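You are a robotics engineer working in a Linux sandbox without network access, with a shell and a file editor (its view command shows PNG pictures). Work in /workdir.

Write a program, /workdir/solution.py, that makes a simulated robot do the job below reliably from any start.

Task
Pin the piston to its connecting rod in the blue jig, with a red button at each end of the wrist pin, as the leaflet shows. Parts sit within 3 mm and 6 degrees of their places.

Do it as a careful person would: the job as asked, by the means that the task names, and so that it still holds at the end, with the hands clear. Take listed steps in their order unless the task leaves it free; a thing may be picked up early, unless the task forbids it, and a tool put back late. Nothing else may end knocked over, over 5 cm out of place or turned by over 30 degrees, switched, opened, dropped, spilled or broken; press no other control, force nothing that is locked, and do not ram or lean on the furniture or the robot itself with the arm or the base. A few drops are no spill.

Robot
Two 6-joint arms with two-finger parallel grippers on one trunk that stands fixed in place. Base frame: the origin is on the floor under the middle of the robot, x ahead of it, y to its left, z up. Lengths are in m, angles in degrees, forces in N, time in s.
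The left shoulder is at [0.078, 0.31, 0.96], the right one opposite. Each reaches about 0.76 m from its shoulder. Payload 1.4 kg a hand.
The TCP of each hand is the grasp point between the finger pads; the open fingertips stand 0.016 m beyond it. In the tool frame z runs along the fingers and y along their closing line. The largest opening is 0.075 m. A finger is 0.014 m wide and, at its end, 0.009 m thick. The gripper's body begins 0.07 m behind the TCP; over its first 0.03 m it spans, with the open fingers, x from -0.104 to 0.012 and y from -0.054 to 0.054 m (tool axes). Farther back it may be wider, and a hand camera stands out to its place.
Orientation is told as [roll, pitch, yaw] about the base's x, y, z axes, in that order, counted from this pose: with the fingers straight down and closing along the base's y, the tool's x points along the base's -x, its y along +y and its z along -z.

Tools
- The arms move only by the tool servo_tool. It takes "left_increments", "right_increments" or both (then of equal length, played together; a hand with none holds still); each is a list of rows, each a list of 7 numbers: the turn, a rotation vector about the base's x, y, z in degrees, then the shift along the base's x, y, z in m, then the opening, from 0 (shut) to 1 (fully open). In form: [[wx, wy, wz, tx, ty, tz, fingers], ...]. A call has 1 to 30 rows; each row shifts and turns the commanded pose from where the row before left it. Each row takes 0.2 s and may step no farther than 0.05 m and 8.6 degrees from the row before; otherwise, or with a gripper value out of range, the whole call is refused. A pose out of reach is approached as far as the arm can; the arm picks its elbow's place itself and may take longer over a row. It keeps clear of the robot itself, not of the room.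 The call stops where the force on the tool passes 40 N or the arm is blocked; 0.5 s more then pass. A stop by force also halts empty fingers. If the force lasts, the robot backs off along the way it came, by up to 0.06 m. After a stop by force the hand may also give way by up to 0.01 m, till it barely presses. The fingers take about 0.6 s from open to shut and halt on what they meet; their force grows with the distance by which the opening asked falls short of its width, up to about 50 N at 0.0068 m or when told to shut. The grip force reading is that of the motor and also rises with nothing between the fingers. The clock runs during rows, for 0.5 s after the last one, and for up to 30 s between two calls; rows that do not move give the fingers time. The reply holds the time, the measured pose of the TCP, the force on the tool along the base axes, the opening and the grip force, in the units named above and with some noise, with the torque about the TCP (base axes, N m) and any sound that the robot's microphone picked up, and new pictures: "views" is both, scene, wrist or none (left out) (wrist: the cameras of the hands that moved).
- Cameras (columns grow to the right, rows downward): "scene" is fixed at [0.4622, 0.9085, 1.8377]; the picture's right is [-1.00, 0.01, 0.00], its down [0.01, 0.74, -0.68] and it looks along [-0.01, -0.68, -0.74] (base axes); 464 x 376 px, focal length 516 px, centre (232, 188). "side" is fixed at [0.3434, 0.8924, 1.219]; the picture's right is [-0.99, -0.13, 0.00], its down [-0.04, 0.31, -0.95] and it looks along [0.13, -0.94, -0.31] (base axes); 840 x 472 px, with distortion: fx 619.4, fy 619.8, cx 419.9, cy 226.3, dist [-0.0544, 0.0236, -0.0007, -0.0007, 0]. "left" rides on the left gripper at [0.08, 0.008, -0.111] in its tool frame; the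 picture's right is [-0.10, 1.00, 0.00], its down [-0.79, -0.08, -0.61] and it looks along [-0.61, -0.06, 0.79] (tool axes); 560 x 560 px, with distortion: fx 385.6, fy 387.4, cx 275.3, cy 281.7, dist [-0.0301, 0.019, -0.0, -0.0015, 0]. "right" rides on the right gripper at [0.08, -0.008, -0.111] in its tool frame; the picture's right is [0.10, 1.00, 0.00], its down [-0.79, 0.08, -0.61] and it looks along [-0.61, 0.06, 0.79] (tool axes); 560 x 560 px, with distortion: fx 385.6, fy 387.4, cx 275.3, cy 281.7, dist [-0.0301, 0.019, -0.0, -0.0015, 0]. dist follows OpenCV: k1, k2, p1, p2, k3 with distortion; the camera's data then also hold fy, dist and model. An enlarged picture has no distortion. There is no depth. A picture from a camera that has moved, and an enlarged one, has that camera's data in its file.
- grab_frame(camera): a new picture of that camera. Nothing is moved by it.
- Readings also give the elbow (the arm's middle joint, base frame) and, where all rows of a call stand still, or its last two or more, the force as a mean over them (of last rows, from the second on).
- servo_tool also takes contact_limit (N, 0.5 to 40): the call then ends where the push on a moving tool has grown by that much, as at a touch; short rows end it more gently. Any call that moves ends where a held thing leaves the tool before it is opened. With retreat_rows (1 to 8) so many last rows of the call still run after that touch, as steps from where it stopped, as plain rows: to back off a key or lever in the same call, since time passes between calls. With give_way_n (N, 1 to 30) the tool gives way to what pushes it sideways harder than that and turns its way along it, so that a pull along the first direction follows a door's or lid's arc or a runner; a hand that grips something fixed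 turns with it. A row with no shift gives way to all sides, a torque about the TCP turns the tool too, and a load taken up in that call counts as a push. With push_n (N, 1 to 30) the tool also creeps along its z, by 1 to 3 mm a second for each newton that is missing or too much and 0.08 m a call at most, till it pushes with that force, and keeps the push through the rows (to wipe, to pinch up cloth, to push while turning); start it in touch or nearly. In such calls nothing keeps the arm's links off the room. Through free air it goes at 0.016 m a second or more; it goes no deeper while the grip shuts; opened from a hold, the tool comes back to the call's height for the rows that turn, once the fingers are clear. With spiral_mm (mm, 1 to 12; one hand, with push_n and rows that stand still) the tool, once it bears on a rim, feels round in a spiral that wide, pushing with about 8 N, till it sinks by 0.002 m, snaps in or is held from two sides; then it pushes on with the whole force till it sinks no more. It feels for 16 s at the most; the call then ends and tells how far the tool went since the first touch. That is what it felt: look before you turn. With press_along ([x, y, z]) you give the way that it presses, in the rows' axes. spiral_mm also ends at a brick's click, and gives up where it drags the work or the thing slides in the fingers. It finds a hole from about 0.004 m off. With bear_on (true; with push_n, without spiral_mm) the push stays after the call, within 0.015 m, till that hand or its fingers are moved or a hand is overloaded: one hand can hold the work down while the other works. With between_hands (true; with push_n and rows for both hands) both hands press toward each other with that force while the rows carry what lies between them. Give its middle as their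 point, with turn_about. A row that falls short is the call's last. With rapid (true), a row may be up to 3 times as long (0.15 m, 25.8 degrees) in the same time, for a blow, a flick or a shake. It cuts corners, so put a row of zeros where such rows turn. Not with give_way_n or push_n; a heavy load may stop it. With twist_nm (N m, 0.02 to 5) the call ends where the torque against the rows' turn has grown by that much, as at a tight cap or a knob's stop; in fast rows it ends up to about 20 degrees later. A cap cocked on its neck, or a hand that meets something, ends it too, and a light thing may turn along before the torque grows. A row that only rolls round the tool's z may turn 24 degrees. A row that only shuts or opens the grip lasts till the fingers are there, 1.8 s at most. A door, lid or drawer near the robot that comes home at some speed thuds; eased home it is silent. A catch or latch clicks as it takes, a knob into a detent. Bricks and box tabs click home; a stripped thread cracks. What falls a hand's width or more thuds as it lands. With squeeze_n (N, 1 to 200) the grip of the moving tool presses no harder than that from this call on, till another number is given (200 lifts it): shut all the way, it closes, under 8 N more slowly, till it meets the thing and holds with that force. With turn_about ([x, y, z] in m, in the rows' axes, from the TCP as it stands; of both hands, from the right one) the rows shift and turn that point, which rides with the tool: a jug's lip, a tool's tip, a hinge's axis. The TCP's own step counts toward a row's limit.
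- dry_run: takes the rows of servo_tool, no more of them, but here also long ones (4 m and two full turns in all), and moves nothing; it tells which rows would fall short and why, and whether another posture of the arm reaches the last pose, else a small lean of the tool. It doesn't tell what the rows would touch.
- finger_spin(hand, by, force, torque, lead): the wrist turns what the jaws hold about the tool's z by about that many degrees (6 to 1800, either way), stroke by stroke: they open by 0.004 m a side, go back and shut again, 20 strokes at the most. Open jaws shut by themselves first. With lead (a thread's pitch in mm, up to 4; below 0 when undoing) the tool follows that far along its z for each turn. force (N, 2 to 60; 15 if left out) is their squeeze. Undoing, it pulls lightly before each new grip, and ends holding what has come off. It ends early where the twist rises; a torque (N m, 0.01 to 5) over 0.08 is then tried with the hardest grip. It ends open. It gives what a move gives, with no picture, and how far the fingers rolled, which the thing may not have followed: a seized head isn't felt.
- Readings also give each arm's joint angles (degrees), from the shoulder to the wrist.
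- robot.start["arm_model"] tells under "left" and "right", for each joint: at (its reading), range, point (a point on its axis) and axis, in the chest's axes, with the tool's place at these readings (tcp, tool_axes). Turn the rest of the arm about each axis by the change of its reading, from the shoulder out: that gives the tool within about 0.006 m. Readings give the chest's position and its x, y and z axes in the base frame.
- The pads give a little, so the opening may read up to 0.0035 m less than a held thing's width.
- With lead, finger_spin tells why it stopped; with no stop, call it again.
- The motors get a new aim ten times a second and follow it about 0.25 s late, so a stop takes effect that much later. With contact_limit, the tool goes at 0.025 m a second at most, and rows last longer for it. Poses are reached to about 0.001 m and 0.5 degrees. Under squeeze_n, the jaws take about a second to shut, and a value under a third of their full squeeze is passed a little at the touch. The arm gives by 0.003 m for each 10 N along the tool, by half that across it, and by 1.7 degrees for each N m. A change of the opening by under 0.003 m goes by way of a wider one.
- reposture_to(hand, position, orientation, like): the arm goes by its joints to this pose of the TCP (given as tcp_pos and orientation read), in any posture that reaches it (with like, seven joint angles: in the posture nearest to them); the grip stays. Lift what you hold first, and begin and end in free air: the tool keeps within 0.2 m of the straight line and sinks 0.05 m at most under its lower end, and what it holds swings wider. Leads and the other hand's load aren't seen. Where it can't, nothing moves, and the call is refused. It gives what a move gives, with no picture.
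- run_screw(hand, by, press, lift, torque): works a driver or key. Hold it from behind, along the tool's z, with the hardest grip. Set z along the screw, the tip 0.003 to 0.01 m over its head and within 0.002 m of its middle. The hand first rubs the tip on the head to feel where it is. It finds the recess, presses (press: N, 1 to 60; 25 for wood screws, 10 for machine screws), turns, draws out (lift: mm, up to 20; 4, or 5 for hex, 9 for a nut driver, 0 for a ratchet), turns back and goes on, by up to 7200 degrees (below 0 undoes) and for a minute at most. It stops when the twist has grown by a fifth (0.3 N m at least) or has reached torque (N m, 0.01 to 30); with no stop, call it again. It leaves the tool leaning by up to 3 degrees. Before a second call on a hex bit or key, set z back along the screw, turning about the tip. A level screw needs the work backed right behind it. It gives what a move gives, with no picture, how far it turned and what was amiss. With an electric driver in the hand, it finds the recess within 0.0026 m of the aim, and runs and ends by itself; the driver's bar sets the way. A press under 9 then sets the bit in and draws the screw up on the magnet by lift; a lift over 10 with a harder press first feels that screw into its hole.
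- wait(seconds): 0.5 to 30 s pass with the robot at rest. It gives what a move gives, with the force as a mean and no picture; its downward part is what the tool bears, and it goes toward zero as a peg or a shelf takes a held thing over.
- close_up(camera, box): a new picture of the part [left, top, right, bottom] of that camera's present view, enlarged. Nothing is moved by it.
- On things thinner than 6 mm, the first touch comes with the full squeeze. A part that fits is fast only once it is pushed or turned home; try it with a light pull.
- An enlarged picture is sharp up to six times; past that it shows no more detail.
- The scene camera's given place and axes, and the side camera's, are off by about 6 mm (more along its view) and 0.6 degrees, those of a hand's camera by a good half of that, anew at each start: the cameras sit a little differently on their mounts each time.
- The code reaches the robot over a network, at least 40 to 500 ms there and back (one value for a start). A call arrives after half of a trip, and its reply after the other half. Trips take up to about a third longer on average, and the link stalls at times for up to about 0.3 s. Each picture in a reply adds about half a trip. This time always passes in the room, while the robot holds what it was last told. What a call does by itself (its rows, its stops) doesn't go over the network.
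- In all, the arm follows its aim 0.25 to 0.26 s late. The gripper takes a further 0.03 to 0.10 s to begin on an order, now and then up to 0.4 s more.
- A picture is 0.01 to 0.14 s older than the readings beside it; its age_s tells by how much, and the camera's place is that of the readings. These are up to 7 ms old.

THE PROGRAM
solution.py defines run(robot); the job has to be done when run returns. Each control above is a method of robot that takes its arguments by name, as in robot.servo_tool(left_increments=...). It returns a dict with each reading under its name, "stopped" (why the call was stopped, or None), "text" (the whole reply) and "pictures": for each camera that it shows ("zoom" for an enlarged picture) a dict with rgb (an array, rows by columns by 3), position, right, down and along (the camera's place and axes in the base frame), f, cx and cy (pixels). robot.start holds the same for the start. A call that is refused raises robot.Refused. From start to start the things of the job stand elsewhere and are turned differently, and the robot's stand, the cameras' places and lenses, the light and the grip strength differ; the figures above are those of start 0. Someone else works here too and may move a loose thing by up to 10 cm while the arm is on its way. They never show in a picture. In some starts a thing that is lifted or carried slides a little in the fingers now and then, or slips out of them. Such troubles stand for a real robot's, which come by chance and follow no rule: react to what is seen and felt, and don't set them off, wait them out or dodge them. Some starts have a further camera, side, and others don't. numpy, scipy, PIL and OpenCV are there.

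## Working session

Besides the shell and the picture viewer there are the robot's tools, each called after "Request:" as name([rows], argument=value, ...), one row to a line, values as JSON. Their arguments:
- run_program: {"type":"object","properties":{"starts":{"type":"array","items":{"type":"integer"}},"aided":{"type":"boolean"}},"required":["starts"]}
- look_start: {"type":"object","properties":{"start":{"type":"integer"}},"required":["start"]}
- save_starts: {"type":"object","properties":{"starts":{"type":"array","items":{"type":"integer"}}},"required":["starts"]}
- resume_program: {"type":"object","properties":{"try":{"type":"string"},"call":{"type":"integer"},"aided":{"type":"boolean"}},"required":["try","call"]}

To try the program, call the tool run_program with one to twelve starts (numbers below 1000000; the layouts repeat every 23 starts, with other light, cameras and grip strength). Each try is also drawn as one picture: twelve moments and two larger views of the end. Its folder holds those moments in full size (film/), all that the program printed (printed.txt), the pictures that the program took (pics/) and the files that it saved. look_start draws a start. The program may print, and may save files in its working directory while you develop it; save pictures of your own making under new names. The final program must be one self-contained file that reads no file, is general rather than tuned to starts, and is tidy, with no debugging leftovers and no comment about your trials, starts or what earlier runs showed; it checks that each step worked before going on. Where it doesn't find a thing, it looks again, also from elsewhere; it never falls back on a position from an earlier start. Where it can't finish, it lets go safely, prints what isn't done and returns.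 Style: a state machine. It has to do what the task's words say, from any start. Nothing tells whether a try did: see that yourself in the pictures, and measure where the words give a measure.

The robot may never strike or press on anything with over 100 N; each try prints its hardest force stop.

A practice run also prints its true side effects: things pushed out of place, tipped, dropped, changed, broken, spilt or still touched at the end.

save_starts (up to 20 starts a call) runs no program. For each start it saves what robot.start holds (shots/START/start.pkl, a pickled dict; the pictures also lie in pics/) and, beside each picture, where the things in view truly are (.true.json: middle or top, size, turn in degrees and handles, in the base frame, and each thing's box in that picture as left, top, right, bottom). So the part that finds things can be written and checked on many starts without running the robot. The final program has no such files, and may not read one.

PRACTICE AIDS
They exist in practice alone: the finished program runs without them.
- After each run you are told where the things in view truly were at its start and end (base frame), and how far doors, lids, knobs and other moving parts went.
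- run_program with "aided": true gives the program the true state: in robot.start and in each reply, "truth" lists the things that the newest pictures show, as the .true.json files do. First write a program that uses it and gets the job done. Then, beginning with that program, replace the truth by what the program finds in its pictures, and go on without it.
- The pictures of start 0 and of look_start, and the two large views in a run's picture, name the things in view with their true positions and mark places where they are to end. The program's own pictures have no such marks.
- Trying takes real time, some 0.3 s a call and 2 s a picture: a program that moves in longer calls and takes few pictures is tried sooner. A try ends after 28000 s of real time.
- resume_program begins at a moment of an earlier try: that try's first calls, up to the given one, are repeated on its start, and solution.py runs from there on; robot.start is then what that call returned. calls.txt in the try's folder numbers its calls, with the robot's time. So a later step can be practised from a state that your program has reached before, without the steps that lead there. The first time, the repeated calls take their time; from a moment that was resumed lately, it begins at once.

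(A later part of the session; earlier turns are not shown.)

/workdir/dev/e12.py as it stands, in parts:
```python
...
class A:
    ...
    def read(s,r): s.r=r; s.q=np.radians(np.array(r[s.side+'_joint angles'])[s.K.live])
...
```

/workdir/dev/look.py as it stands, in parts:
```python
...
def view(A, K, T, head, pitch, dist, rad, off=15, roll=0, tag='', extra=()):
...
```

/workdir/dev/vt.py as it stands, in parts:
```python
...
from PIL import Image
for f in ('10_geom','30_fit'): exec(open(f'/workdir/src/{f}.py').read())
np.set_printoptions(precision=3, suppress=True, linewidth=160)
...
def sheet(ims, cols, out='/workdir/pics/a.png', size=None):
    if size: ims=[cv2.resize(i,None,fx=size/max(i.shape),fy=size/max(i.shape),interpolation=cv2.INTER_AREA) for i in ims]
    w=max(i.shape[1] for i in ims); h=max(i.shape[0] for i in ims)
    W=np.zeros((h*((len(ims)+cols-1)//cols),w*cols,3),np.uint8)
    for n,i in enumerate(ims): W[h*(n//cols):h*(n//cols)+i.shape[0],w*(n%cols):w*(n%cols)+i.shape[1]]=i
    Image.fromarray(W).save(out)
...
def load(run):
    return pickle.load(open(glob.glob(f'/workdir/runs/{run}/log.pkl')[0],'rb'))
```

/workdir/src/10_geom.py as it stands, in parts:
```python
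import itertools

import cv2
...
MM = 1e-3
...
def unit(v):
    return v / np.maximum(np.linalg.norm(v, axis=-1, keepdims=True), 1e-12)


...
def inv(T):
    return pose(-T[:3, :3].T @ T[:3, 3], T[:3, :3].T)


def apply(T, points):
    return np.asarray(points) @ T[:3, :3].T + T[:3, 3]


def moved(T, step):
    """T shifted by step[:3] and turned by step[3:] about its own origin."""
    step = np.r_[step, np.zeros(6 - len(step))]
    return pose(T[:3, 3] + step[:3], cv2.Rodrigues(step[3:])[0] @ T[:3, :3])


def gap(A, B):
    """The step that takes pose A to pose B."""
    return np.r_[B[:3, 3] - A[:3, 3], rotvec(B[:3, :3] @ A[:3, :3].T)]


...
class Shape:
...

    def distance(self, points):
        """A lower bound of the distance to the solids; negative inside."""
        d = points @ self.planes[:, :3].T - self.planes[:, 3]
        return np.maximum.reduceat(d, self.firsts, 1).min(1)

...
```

View /workdir/pics/a.png

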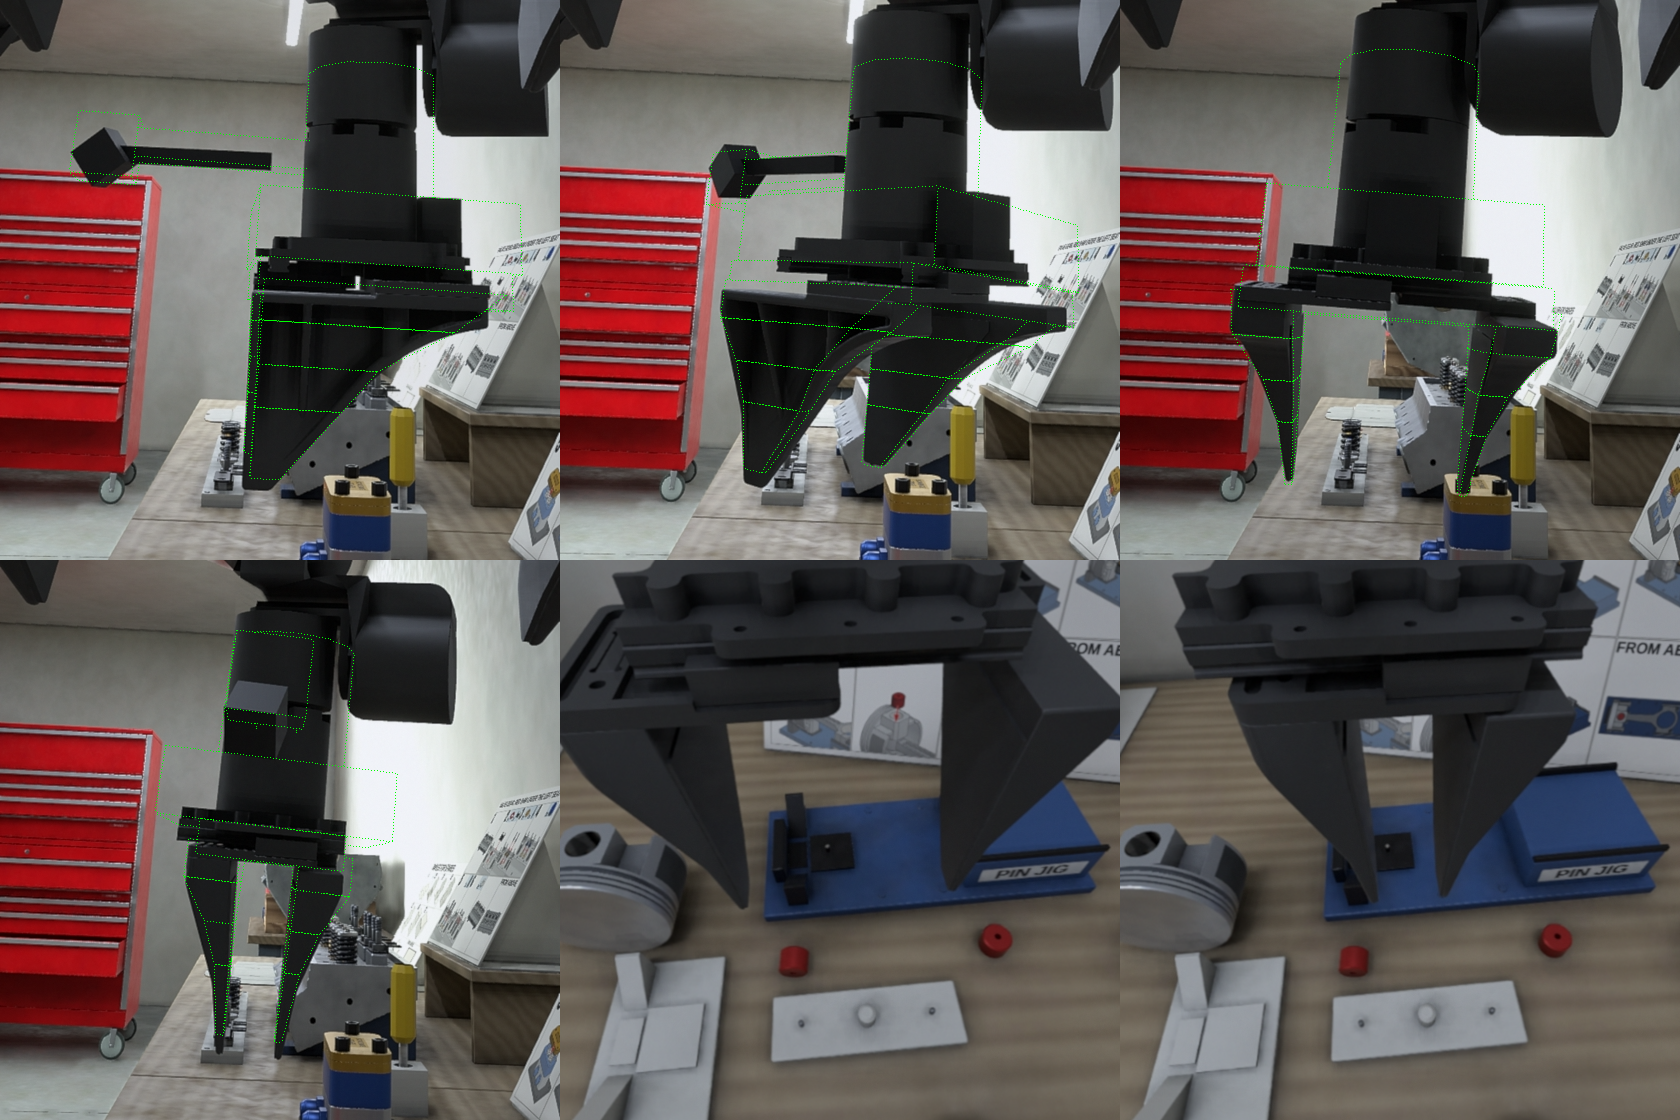

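```bash
cd /workdir && cat > dev/t21.py <<'E'
exec(open('/workdir/dev/vt.py').read())
ims=[]
for f in sorted(glob.glob('/workdir/runs/01[45]_*/log.pkl')):
    st,shots,LL,RL=pickle.load(open(f,'rb')); out=[]
    for s in shots[-8:][3::4]:
        im=cv2.GaussianBlur(s[-1]['pictures'][s[0]]['rgb'].astype(np.float32),(0,0),1.2); L=np.log(im+8)
        a,b=L[...,0]-L[...,1],L[...,1]-L[...,2]; m=(a>0.03)&(a<0.4)&(b>0.1)&(b<0.6); m[230:]=False
        out.append(f'wood {np.median(a[m]):.2f} {np.median(b[m]):.2f} v{np.median(im[...,1][m]):.0f} grip {np.median(a[480:,200:360]):.2f} {np.median(b[480:,200:360]):.2f} v{np.median(im[480:,200:360,1]):.0f}')
        if s[0]=='left' and len(ims)<8:
            wa,wb=np.median(a[m]),np.median(b[m]); ims.append(np.uint8(im[:330][::-1,::-1])); ims.append(np.uint8(np.clip(np.dstack([128+400*(a-wa),128+0*a,128-400*(b-wb)]),0,255))[:330][::-1,::-1])
    print(f[14:26],*out,sep=' | ')
sheet(ims,4,size=460)
E
python dev/t21.py
```

```text
014_start100 | wood 0.16 0.23 v89 grip 0.04 0.04 v45 | wood 0.12 0.24 v91 grip 0.00 0.04 v38
015_start101 | wood 0.16 0.23 v106 grip 0.05 0.05 v39 | wood 0.04 0.17 v97 grip -0.09 -0.02 v30
015_start102 | wood 0.12 0.16 v90 grip -0.00 -0.02 v40 | wood 0.12 0.19 v96 grip 0.01 0.02 v29
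015_start103 | wood 0.11 0.15 v100 grip -0.03 -0.07 v43 | wood 0.12 0.15 v114 grip -0.01 -0.05 v41
015_start92/ | wood 0.11 0.21 v101 grip -0.02 -0.00 v53 | wood 0.13 0.21 v95 grip 0.02 0.01 v33
015_start93/ | wood 0.11 0.18 v107 grip -0.05 -0.06 v49 | wood 0.06 0.15 v55 grip -0.08 -0.08 v20
015_start94/ | wood 0.08 0.17 v134 grip -0.04 -0.01 v52 | wood 0.14 0.20 v112 grip 0.03 0.01 v35
015_start95/ | wood 0.14 0.20 v120 grip 0.01 0.00 v62 | wood 0.10 0.16 v89 grip -0.02 -0.04 v39
015_start96/ | wood 0.11 0.18 v134 grip -0.01 -0.03 v57 | wood 0.08 0.17 v102 grip -0.03 -0.03 v34
015_start97/ | wood 0.15 0.20 v113 grip 0.03 -0.01 v51 | wood 0.08 0.14 v111 grip -0.04 -0.07 v40
015_start98/ | wood 0.09 0.12 v108 grip -0.04 -0.08 v46 | wood 0.10 0.14 v109 grip -0.02 -0.05 v32
015_start99/ | wood 0.11 0.17 v97 grip -0.03 -0.03 v41 | wood 0.09 0.18 v97 grip -0.03 -0.02 v34
```

View /workdir/pics/a.png

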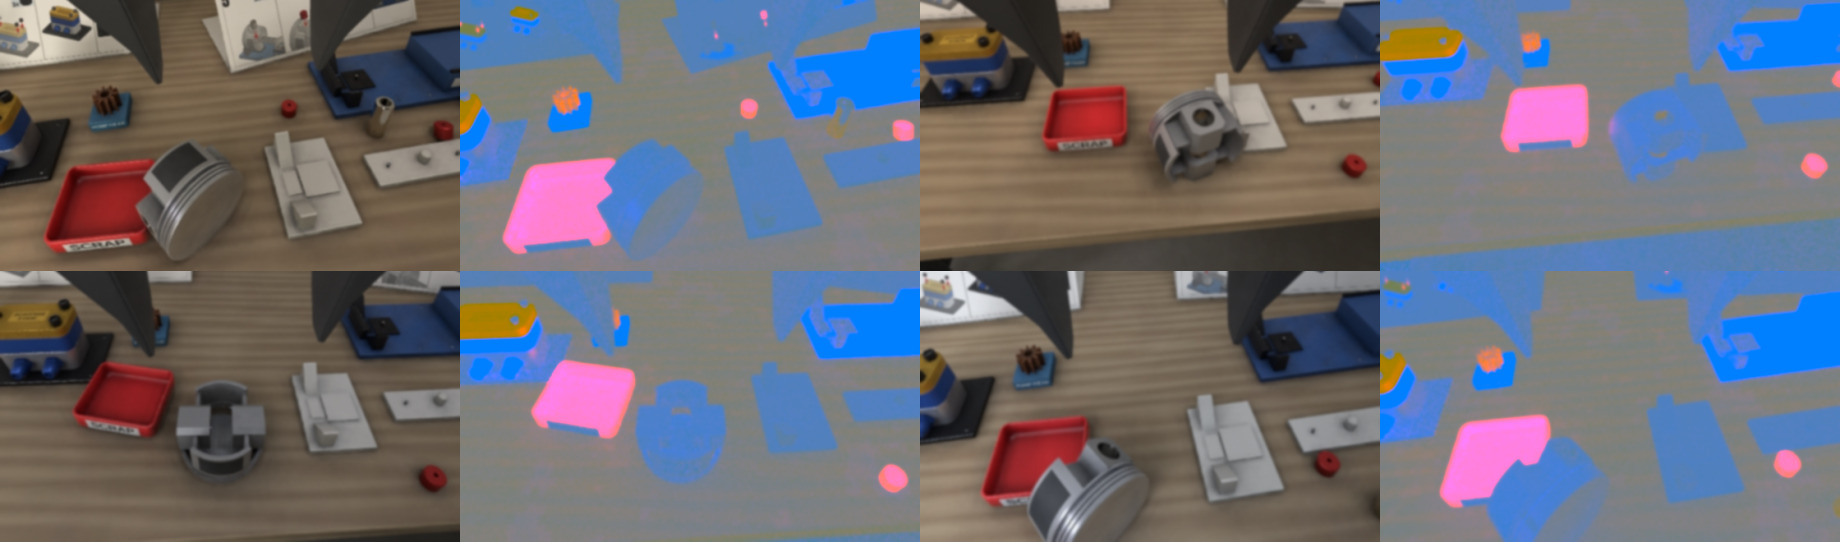

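```bash
cd /workdir && cp src/30_fit.py dev/old_fit.py && sed -i "s#for f in ('10_geom','30_fit'): exec(open(f'/workdir/src/{f}.py').read())#exec(open('/workdir/src/10_geom.py').read()); exec(open('/workdir/dev/old_fit.py').read())#" dev/vt.py && cat > src/30_fit.py <<'E'


# ---------------------------------------------------------------- pictures

class Node:
    """A pose told in its parent's frame, and the shape that rides on it."""

    def __init__(self, value, shape=None, parent=None):
        self.value, self.shape, self.parent = value, shape, parent

    @property
    def local(self):
        return self.value

    @property
    def T(self):
        return self.local if self.parent is None else self.parent.T @ self.local

    @property
    def p(self):
        return self.T[:3, 3]

    def chain(self):
        return [self] + ([] if self.parent is None else self.parent.chain())

    def step(self, change):
        self.value = moved(self.value, change)

    def towards(self, value):
        return gap(self.value, value)

    def slopes(self, points, directions):
        """How far points that ride on this node go along the directions for each part of a step."""
        axes = np.eye(3) if self.parent is None else self.parent.T[:3, :3]
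        return np.hstack([directions @ axes, np.cross(points - self.p, directions) @ axes])

    def frozen(self):
        return Node(self.T, self.shape)

    def distance(self, points):
        return self.shape.distance(apply(inv(self.T), points))

    def hides(self, points, eye, skin=None):
        back = inv(self.T)
        return self.shape.hides(apply(back, points), apply(back, eye), self.shape.skin if skin is None else skin)


def ramp(x, zero, one):
    return np.clip((x - zero) / (one - zero), 0, 1)


class View:
    """An undistorted picture, the node of the camera that took it, and the arms that stood in its way."""

    def __init__(self, picture, camera, screens=()):
        self.camera, self.screens, self.rgb = camera, list(screens), np.ascontiguousarray(picture['rgb'])
        self.f, self.centre = picture['f'], np.array([picture['cx'], picture['cy']]) - 0.5
        if 'dist' in picture:
            K = np.array([[self.f, 0, self.centre[0]], [0, picture['fy'], self.centre[1]], [0, 0, 1]])
            square = K.copy()
            square[1, 1] = self.f
            self.rgb = cv2.undistort(self.rgb, K, np.array(picture['dist'], float), None, square)
        self.size = np.array(self.rgb.shape[1::-1])
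        self.smooth, self.edges, self.colour = map(functools.cache, (self.smooth, self.edges, self.colour))

    def project(self, points):
        q = apply(inv(self.camera.T), points)
        return self.centre + self.f * q[..., :2] / np.maximum(q[..., 2:], 1e-3)

    def slopes(self, points, directions):
        """How the points' pixels move along directions of the picture as the points move."""
        C = self.camera.T
        q = apply(inv(C), points)
        depth = np.maximum(q[:, 2:], 1e-3)
        return np.c_[directions, -(directions * q[:, :2] / depth).sum(1)] * self.f / depth @ C[:3, :3].T

    def inside(self, pixels, margin=3):
        return ((pixels >= margin) & (pixels <= self.size - 1 - margin)).all(-1)

    def sees(self, points, screens=()):
        seen = self.inside(self.project(points))
        for screen in (*self.screens, *screens):
            if seen.any():
                seen[seen] = ~screen.hides(points[seen], self.camera.p)
        return seen

    def smooth(self, scale):
        return cv2.GaussianBlur(self.rgb.astype(np.float32), (0, 0), 0.6 * scale)

    def sample(self, image, pixels):
        cells = np.clip(np.rint(pixels), 0, self.size - 1).astype(int)
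        return image[cells[..., 1], cells[..., 0]]

    @functools.cached_property
    def tint(self):
        """The camera's colour cast, read from the grey gripper at the foot of a hand's picture."""
        w, h = self.size
        patch = np.log(self.smooth(2)[-h // 7:, w // 3:2 * w // 3] + 8)
        return np.median(-np.diff(patch).reshape(-1, 2), axis=0)

    def colour(self, name):
        """For each pixel, how well it has the named colour."""
        a, b = np.moveaxis(-np.diff(np.log(self.smooth(2) + 8)) - self.tint, 2, 0)
        if name == 'red':
            return ramp(a - np.maximum(b, 0), 0.15, 0.35)
        if name == 'blue':
            return ramp(a + b, -0.15, -0.3)
        if name == 'grey':
            return ramp(a + b, 0.29, 0.21) * ramp(a + b, -0.3, -0.15) * ramp(abs(a), 0.22, 0.13)
        if name == 'wood':
            return ramp(np.hypot(a - 0.125, b - 0.2), 0.11, 0.07)
        return np.ones_like(a)

    def edges(self, level):
        """For each of eight directions, how near each cell of level x level pixels is to an edge across it."""
        small = cv2.resize(self.smooth(max(level, 1.5)), None, fx=1 / level, fy=1 / level, interpolation=cv2.INTER_AREA)
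        gx, gy = (colour_step(cv2.Sobel(small, -1, *d) / 4, 2 * small) for d in ((1, 0), (0, 1)))
        xx, xy, yy = (gx * gx).sum(2), (gx * gy).sum(2), (gy * gy).sum(2)
        power, facing = xx + yy, np.arctan2(2 * xy, xx - yy)
        strength = power / (power + (0.05 * level ** 0.5) ** 2)
        maps = []
        for k in range(8):
            m = (strength * np.maximum(np.cos(facing - k * np.pi / 4), 0) ** 1.5).astype(np.float32)
            maps.append(cv2.GaussianBlur(m, (0, 0), 0.7) - 0.8 * cv2.GaussianBlur(m, (0, 0), 5))
        return np.array(maps) / 0.5

    def evidence(self, level, pixels, normals):
        maps = self.edges(level)
        k = np.rint(np.arctan2(normals[..., 1], normals[..., 0]) * 8 / np.pi).astype(np.int32) % 8
        u, v = (np.clip((pixels[..., i] + 0.5) / level, 0, maps.shape[2 - i] - 1).astype(np.int32) for i in (0, 1))
        return maps.ravel()[(k * maps.shape[1] + v) * maps.shape[2] + u]


def colour_step(difference, total):
    """A change of colour relative to the brightness, with a change of hue counting more than one of shade."""
    step = difference / (total + 50) * 2
    grey = step.mean(-1, keepdims=True)
    return np.concatenate([grey, 1.15 * (step - grey)], -1)


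class Outline:
    """Evenly spaced points on those edges of a body that a view can see."""

    def __init__(self, view, body, screens=(), most=300):
        self.view, self.body = view, body
        S, T, eye = body.shape, body.T, view.camera.p
        chosen = S.facing(apply(inv(T), eye))
        ends = view.project(apply(T, np.stack([S.a[chosen], S.b[chosen]])))
        length = np.minimum(np.linalg.norm(ends[1] - ends[0], axis=1), 1500) + 1e-9
        total = np.cumsum(length)
        spacing = max(3, total[-1] / (6 * most))
        marks = np.arange(spacing / 2, total[-1], spacing)
        k = np.searchsorted(total, marks)
        edge, part = chosen[k], 1 - (total[k] - marks) / length[k]
        local = S.a[edge] + part[:, None] * (S.b - S.a)[edge]
        world = apply(T, local)
        keep = np.flatnonzero(view.inside(view.project(world)))
        share = len(keep) / max(len(world), 1)
        keep = keep[::1 + len(keep) // (2 * most)]
        keep = keep[~body.hides(world[keep], eye, 0.15 * MM)]
        exposed = len(keep)
        for screen in (*view.screens, *screens):
            if screen is not body and screen is not body.parent or body.shape.ring_like is not None and screen is not body:
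                keep = keep[~screen.hides(world[keep], eye)]
        self.share = share * len(keep) / max(exposed, 1)
        self.edge, self.part, self.local = edge[keep], part[keep], local[keep]
        self.pixels = view.project(world[keep])
        self.normal = unit((ends[1] - ends[0])[k[keep]])[:, ::-1] * [1, -1]
        self.grain = max(1.0, 0.4 * MM * view.f / np.linalg.norm(apply(T, S.middle) - eye))

    def __len__(self):
        return len(self.local)

    @property
    def points(self):
        return apply(self.body.T, self.local)

    def search(self, reach):
        """Find the picture's strongest edges within reach (pixels) across each point."""
        scale = 1 if reach <= 6 else 2 if reach <= 18 else 4
        n = int(np.ceil(reach / scale)) + 2
        offsets = np.arange(-n, n + 1) * float(scale)
        line = self.pixels[:, None] + offsets[:, None] * self.normal[:, None]
        along = scale * self.normal[:, None, ::-1] * [1, -1]
        colour = sum(cv2.remap(self.view.smooth(scale), (line + k * along).astype(np.float32), None, cv2.INTER_LINEAR,
                               borderMode=cv2.BORDER_REPLICATE) for k in (-1.5, 0, 1.5)) / 3
        g = np.linalg.norm(colour_step(colour[:, 2:] - colour[:, :-2], colour[:, 2:] + colour[:, :-2]), axis=2)
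        left, mid, right = g[:, :-2], g[:, 1:-1], g[:, 2:]
        peak = np.where((mid > left) & (mid >= right) & (mid > 0.025), mid, 0)
        best = np.argsort(-peak, 1)[:, :5]
        shift = 0.5 * (left - right) / np.minimum(left - 2 * mid + right, -1e-9)
        strength = np.take_along_axis(peak, best, 1)
        self.found = np.take_along_axis(offsets[2:-2] + scale * np.clip(shift, -0.5, 0.5), best, 1)
        self.strength = strength ** 2 / (strength ** 2 + 0.07 ** 2) * np.sqrt(strength / (strength[:, :1] + 1e-9))

    def misfit(self, width):
        """Each point's distance from the edge found for it, and its weight."""
        miss = self.found - ((self.view.project(self.points) - self.pixels) * self.normal).sum(1)[:, None]
        odds = self.strength * np.exp(-0.5 * (miss / width) ** 2)
        total = odds.sum(1)
        return (odds * miss).sum(1) / (total + 1e-9), total / (total + 0.15)

    def agreement(self):
        """The share of the points that lie on an edge of the picture."""
        return float(self.misfit(0.9 * self.grain)[1].mean())


def agreement(outlines, doubt=0.0):
    shares = np.array([o.share for o in outlines])
    return float(shares @ [o.agreement() for o in outlines] / (shares.sum() + doubt)) if outlines else 0.0


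# ---------------------------------------------------------------- what is known

class Belief:
    """A set of nodes with their joint covariance, corrected by laying shapes on the edges of pictures."""

    def __init__(self):
        self.nodes, self.P = [], np.zeros((0, 0))
        self.random = np.random.default_rng(0)

    def rows(self, node):
        i = self.nodes.index(node)
        return slice(6 * i, 6 * i + 6)

    def reset(self, node, cov):
        if node not in self.nodes:
            self.nodes.append(node)
            self.P = np.pad(self.P, (0, 6))
        self.loosen(node, cov, keep=0)

    def loosen(self, node, cov, keep=1.0):
        rows = self.rows(node)
        self.P[rows] *= keep
        self.P[:, rows] *= keep
        self.P[rows, rows] += cov

    def save(self):
        return [node.value for node in self.nodes], self.P.copy()

    def restore(self, saved):
        self.P = saved[1].copy()
        for node, value in zip(self.nodes, saved[0]):
            node.value = value

    def slopes(self, body, observer, points, directions):
        """How far points of a body go along the directions, as seen from the observer, with each unknown."""
        J = np.zeros((len(points), len(self.P)))
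        for sign, start in ((1, body), (-1, observer)):
            for node in start.chain():
                if node in self.nodes:
                    J[:, self.rows(node)] += sign * node.slopes(points, directions)
        return J

    def pixel_slopes(self, outline, directions):
        points = outline.points
        return self.slopes(outline.body, outline.view.camera, points, outline.view.slopes(points, directions))

    def shift(self, change):
        for node, step in zip(self.nodes, change.reshape(-1, 6)):
            node.step(step)

    def seed(self, outlines):
        """Try many states within the uncertainty and go to the one whose outlines meet most edges."""
        root = np.linalg.cholesky(self.P)
        thin = [slice(None, None, 1 + len(o) // 90) for o in outlines]
        moves = [np.stack([self.pixel_slopes(o, np.tile(d, (len(o), 1)))[t] @ root for d in np.eye(2)], 1)
                 for o, t in zip(outlines, thin)]
        stacked = np.concatenate(moves).reshape(-1, len(root))
        _, sizes, modes = np.linalg.svd(stacked, full_matrices=False)
        sizes, modes = sizes[:8] / np.sqrt(len(stacked) / 2), modes[:8]
        if sizes[0] < 1.5 * min(o.grain for o in outlines):
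            return
        guesses, width = np.zeros((1, len(modes))), np.full(len(modes), 1.2)
        for count in (4000, 2000, 1000):
            level = int(np.clip(np.ceil((width * sizes).max() / 5), 2, 6))
            trials = guesses[self.random.integers(len(guesses), size=count)] + self.random.normal(0, width, (count, len(modes)))
            score = -0.003 * (trials ** 2).sum(1)
            for o, t, move in zip(outlines, thin, moves):
                pixels = o.pixels[t] + np.einsum('kn,pcn->kpc', trials, move @ modes.T, optimize=True)
                score += o.view.evidence(level, pixels, o.normal[t]).mean(1) / len(outlines)
            guesses, width = trials[np.argsort(-score)[:12]], np.minimum(0.5 * width, 0.8 * level / sizes)
        self.shift(root @ modes.T @ guesses[0])

    def fit(self, views, body, screens=(), reaches=(9, 5, 3), seed=True):
        """Correct the state till the body's edges lie on those of the views; returns its outlines."""
        def outlines(most):
            return [o for o in (Outline(view, body, screens, most) for view in views) if len(o) >= 8]

        means, info = self.save()[0], np.linalg.inv(self.P)
        H, seen = info, outlines(150) if seed else []
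        if seen:
            self.seed(seen)
        for reach in reaches:
            seen = outlines(300 if reach == reaches[-1] else 150)
            for o in seen:
                o.search(reach * o.grain)
            slopes = [self.pixel_slopes(o, o.normal) for o in seen]
            for width in np.maximum(reach * np.array([0.45, 0.35, 0.27, 0.2]), 0.8):
                H, g = info.copy(), info @ np.concatenate([n.towards(m) for n, m in zip(self.nodes, means)])
                for o, J in zip(seen, slopes):
                    miss, weight = o.misfit(width * o.grain)
                    weight = weight / (o.grain ** 2 * (0.3 + 0.5 * width ** 2) * max(1, len(o) / 60))
                    H += J.T @ (J * weight[:, None])
                    g += J.T @ (weight * miss)
                self.shift(np.linalg.solve(H, g))
        self.P = np.linalg.inv(H)
        self.P = (self.P + self.P.T) / 2
        return seen
E
python - <<'E'
s=open('src/30_fit.py').read()
s=s.replace("            if screen is not body and screen is not body.parent or body.shape.ring_like is not None and screen is not body:\n","            if screen is not body:\n")
open('src/30_fit.py','w').write(s)
s=open('src/10_geom.py').read()
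s=s.replace("import itertools\n","import functools\nimport itertools\n")
s=s.replace('''    def distance(self, points):''','''    def facing(self, eye):
        """The edges that would show from the eye if nothing stood before them."""
        sight = unit(eye - (self.a + self.b) / 2)
        front1, front2 = (self.n1 * sight).sum(1), (self.n2 * sight).sum(1)
        return np.flatnonzero(np.where(self.drawn, front1 > 0.15, ((front1 > 0) != (front2 > 0)) | self.crease & (front1 > 0)))

    def distance(self, points):''')
s+='''

class Balls:
    """A rough shape made of balls (x, y, z, radius; in m)."""

    skin = 0.0

    def __init__(self, balls):
        self.centres, self.radii = balls[:, :3], balls[:, 3]
        self.middle = self.centres.mean(0)
        self.radius = (np.linalg.norm(self.centres - self.middle, axis=1) + self.radii).max()

    def distance(self, points):
        return (np.linalg.norm(points[:, None] - self.centres, axis=2) - self.radii).min(1)

    def hides(self, points, eye, skin):
        ray, offset = points - eye, self.centres - eye
        square = (ray * ray).sum(1, keepdims=True)
        along = np.clip(ray @ offset.T / square, 0, 1)
        return ((offset ** 2).sum(1) - along * (2 * ray @ offset.T - along * square) < self.radii ** 2).any(1)
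'''
open('src/10_geom.py','w').write(s)
E
python - <<'E'
import pickle
st,shots,LL,RL=pickle.load(open('/workdir/runs/014_start100/log.pkl','rb'))
for t in shots[2][-1]['truth']+shots[4][-1]['truth']+shots[5][-1]['truth']:
    if 'leaf' in t['name'] or 'tray' in t['name']: print(t)
print(shots[2][-1]['pictures']['left'].keys())
E
```

```text
{'name': 'scrap tray', 'centre': [0.376, 0.451, 0.744], 'size': [0.11, 0.09, 0.028], 'yaw': -94.0, 'tilt': 0, 'foot_top_z': [0.73, 0.758]}
{'name': 'piston leaflet', 'centre': [0.72, 0.087, 0.863], 'size': [0.42, 0.193, 0.265], 'yaw': -78.0, 'tilt': 0, 'foot_top_z': [0.73, 0.995]}
{'name': 'piston leaflet', 'centre': [0.72, 0.087, 0.863], 'size': [0.42, 0.193, 0.265], 'yaw': -78.0, 'tilt': 0, 'foot_top_z': [0.73, 0.995]}
{'name': 'scrap tray', 'centre': [0.376, 0.451, 0.744], 'size': [0.11, 0.09, 0.028], 'yaw': -94.0, 'tilt': 0, 'foot_top_z': [0.73, 0.758]}
dict_keys(['position', 'right', 'down', 'along', 'f', 'cx', 'cy', 'fy', 'dist', 'model', 'age_s', 'rgb'])
```

```bash
cd /workdir && ls -la . src dev && wc -l src/*.py dev/*.py
```

```text
.:
total 52
drwxr-xr-x  8 agent agent  4096 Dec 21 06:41 .
drwxr-xr-x 22 root  root   4096 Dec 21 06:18 ..
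drwxr-xr-x  2 agent agent  4096 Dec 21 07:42 dev
drwxr-xr-x  2 agent agent  4096 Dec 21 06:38 pics
drwxr-xr-x 32 agent agent  4096 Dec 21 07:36 runs
drwxr-xr-x 28 agent agent  4096 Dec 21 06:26 shots
-rw-r--r--  1 agent agent 14133 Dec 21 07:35 solution.py
drwxr-xr-x  2 agent agent  4096 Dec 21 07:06 src
drwxr-xr-x  3 agent agent  4096 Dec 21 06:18 start0

dev:
total 1099628
drwxr-xr-x 2 agent agent      4096 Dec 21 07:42 .
drwxr-xr-x 8 agent agent      4096 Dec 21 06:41 ..
-rw-r--r-- 1 agent agent      1705 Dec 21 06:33 base.py
-rw-r--r-- 1 agent agent    229476 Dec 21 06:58 calib.pkl
-rw-r--r-- 1 agent agent      1611 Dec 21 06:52 dims.json
-rw-r--r-- 1 agent agent       425 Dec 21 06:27 e1.py
-rw-r--r-- 1 agent agent      1167 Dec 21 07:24 e10.py
-rw-r--r-- 1 agent agent      2721 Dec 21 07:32 e11.py
-rw-r--r-- 1 agent agent      4425 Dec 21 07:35 e12.py
-rw-r--r-- 1 agent agent       757 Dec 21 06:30 e2.py
-rw-r--r-- 1 agent agent       554 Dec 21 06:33 e3.py
-rw-r--r-- 1 agent agent      2419 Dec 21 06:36 e4.py
-rw-r--r-- 1 agent agent      1497 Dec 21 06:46 e5.py
-rw-r--r-- 1 agent agent      1275 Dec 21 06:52 e6.py
-rw-r--r-- 1 agent agent      1140 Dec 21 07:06 e7.py
-rw-r--r-- 1 agent agent      1454 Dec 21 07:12 e8.py
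-rw-r--r-- 1 agent agent      1165 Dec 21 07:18 e9.py
-rw-r--r-- 1 agent agent  26455961 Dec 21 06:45 items_button.pkl
-rw-r--r-- 1 agent agent 244795732 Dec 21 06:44 items_jig.pkl
-rw-r--r-- 1 agent agent 222203595 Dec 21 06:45 items_jig2.pkl
-rw-r--r-- 1 agent agent  26455157 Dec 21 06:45 items_pin.pkl
-rw-r--r-- 1 agent agent 349801763 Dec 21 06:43 items_piston.pkl
-rw-r--r-- 1 agent agent 150250731 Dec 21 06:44 items_piston2.pkl
-rw-r--r-- 1 agent agent 105596462 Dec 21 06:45 items_rod.pkl
-rw-r--r-- 1 agent agent      1681 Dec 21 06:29 kin.py
-rw-r--r-- 1 agent agent      1515 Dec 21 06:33 look.py
-rw-r--r-- 1 agent agent      8754 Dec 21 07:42 old_fit.py
-rw-r--r-- 1 agent agent       712 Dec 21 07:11 plot.py
-rw-r--r-- 1 agent agent      7402 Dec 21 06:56 pm.py
-rw-r--r-- 1 agent agent       553 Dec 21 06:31 sheet.py
-rw-r--r-- 1 agent agent      4961 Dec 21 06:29 start0_model.pkl
-rw-r--r-- 1 agent agent      1027 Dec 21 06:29 t1.py
-rw-r--r-- 1 agent agent      1362 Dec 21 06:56 t10.py
-rw-r--r-- 1 agent agent       367 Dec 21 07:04 t11.py
-rw-r--r-- 1 agent agent       797 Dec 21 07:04 t12.py
-rw-r--r-- 1 agent agent      1334 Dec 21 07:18 t13.py
-rw-r--r-- 1 agent agent       649 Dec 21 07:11 t14.py
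-rw-r--r-- 1 agent agent       801 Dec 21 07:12 t15.py
-rw-r--r-- 1 agent agent       781 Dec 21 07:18 t16.py
-rw-r--r-- 1 agent agent       702 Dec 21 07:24 t17.py
-rw-r--r-- 1 agent agent       512 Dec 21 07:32 t18.py
-rw-r--r-- 1 agent agent       821 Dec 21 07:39 t19.py
-rw-r--r-- 1 agent agent       516 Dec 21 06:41 t2.py
-rw-r--r-- 1 agent agent      1235 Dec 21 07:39 t20.py
-rw-r--r-- 1 agent agent       904 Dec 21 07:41 t21.py
-rw-r--r-- 1 agent agent       692 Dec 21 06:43 t3.py
-rw-r--r-- 1 agent agent       698 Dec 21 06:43 t4.py
-rw-r--r-- 1 agent agent       892 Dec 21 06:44 t5.py
-rw-r--r-- 1 agent agent      1346 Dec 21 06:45 t6.py
-rw-r--r-- 1 agent agent       601 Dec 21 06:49 t7.py
-rw-r--r-- 1 agent agent      3150 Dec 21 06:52 t8.py
-rw-r--r-- 1 agent agent      1439 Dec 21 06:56 t9.py
-rw-r--r-- 1 agent agent      2262 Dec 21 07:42 vt.py

src:
total 36
drwxr-xr-x 2 agent agent  4096 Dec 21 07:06 .
drwxr-xr-x 8 agent agent  4096 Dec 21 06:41 ..
-rw-r--r-- 1 agent agent  7914 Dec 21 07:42 10_geom.py
-rw-r--r-- 1 agent agent 14195 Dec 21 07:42 30_fit.py
-rw-r--r-- 1 agent agent  2938 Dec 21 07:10 40_kin.py
  206 src/10_geom.py
  309 src/30_fit.py
   52 src/40_kin.py
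   31 dev/base.py
   13 dev/e1.py
   19 dev/e10.py
   40 dev/e11.py
   63 dev/e12.py
   16 dev/e2.py
    9 dev/e3.py
   35 dev/e4.py
   27 dev/e5.py
   24 dev/e6.py
   20 dev/e7.py
   25 dev/e8.py
   20 dev/e9.py
   34 dev/kin.py
   22 dev/look.py
  181 dev/old_fit.py
   10 dev/plot.py
  119 dev/pm.py
   11 dev/sheet.py
   20 dev/t1.py
   18 dev/t10.py
    6 dev/t11.py
   13 dev/t12.py
   21 dev/t13.py
   10 dev/t14.py
   10 dev/t15.py
   10 dev/t16.py
    9 dev/t17.py
    5 dev/t18.py
   12 dev/t19.py
   10 dev/t2.py
   21 dev/t20.py
   12 dev/t21.py
    7 dev/t3.py
   16 dev/t4.py
   14 dev/t5.py
   17 dev/t6.py
   10 dev/t7.py
   43 dev/t8.py
   20 dev/t9.py
   36 dev/vt.py
 1626 total
```

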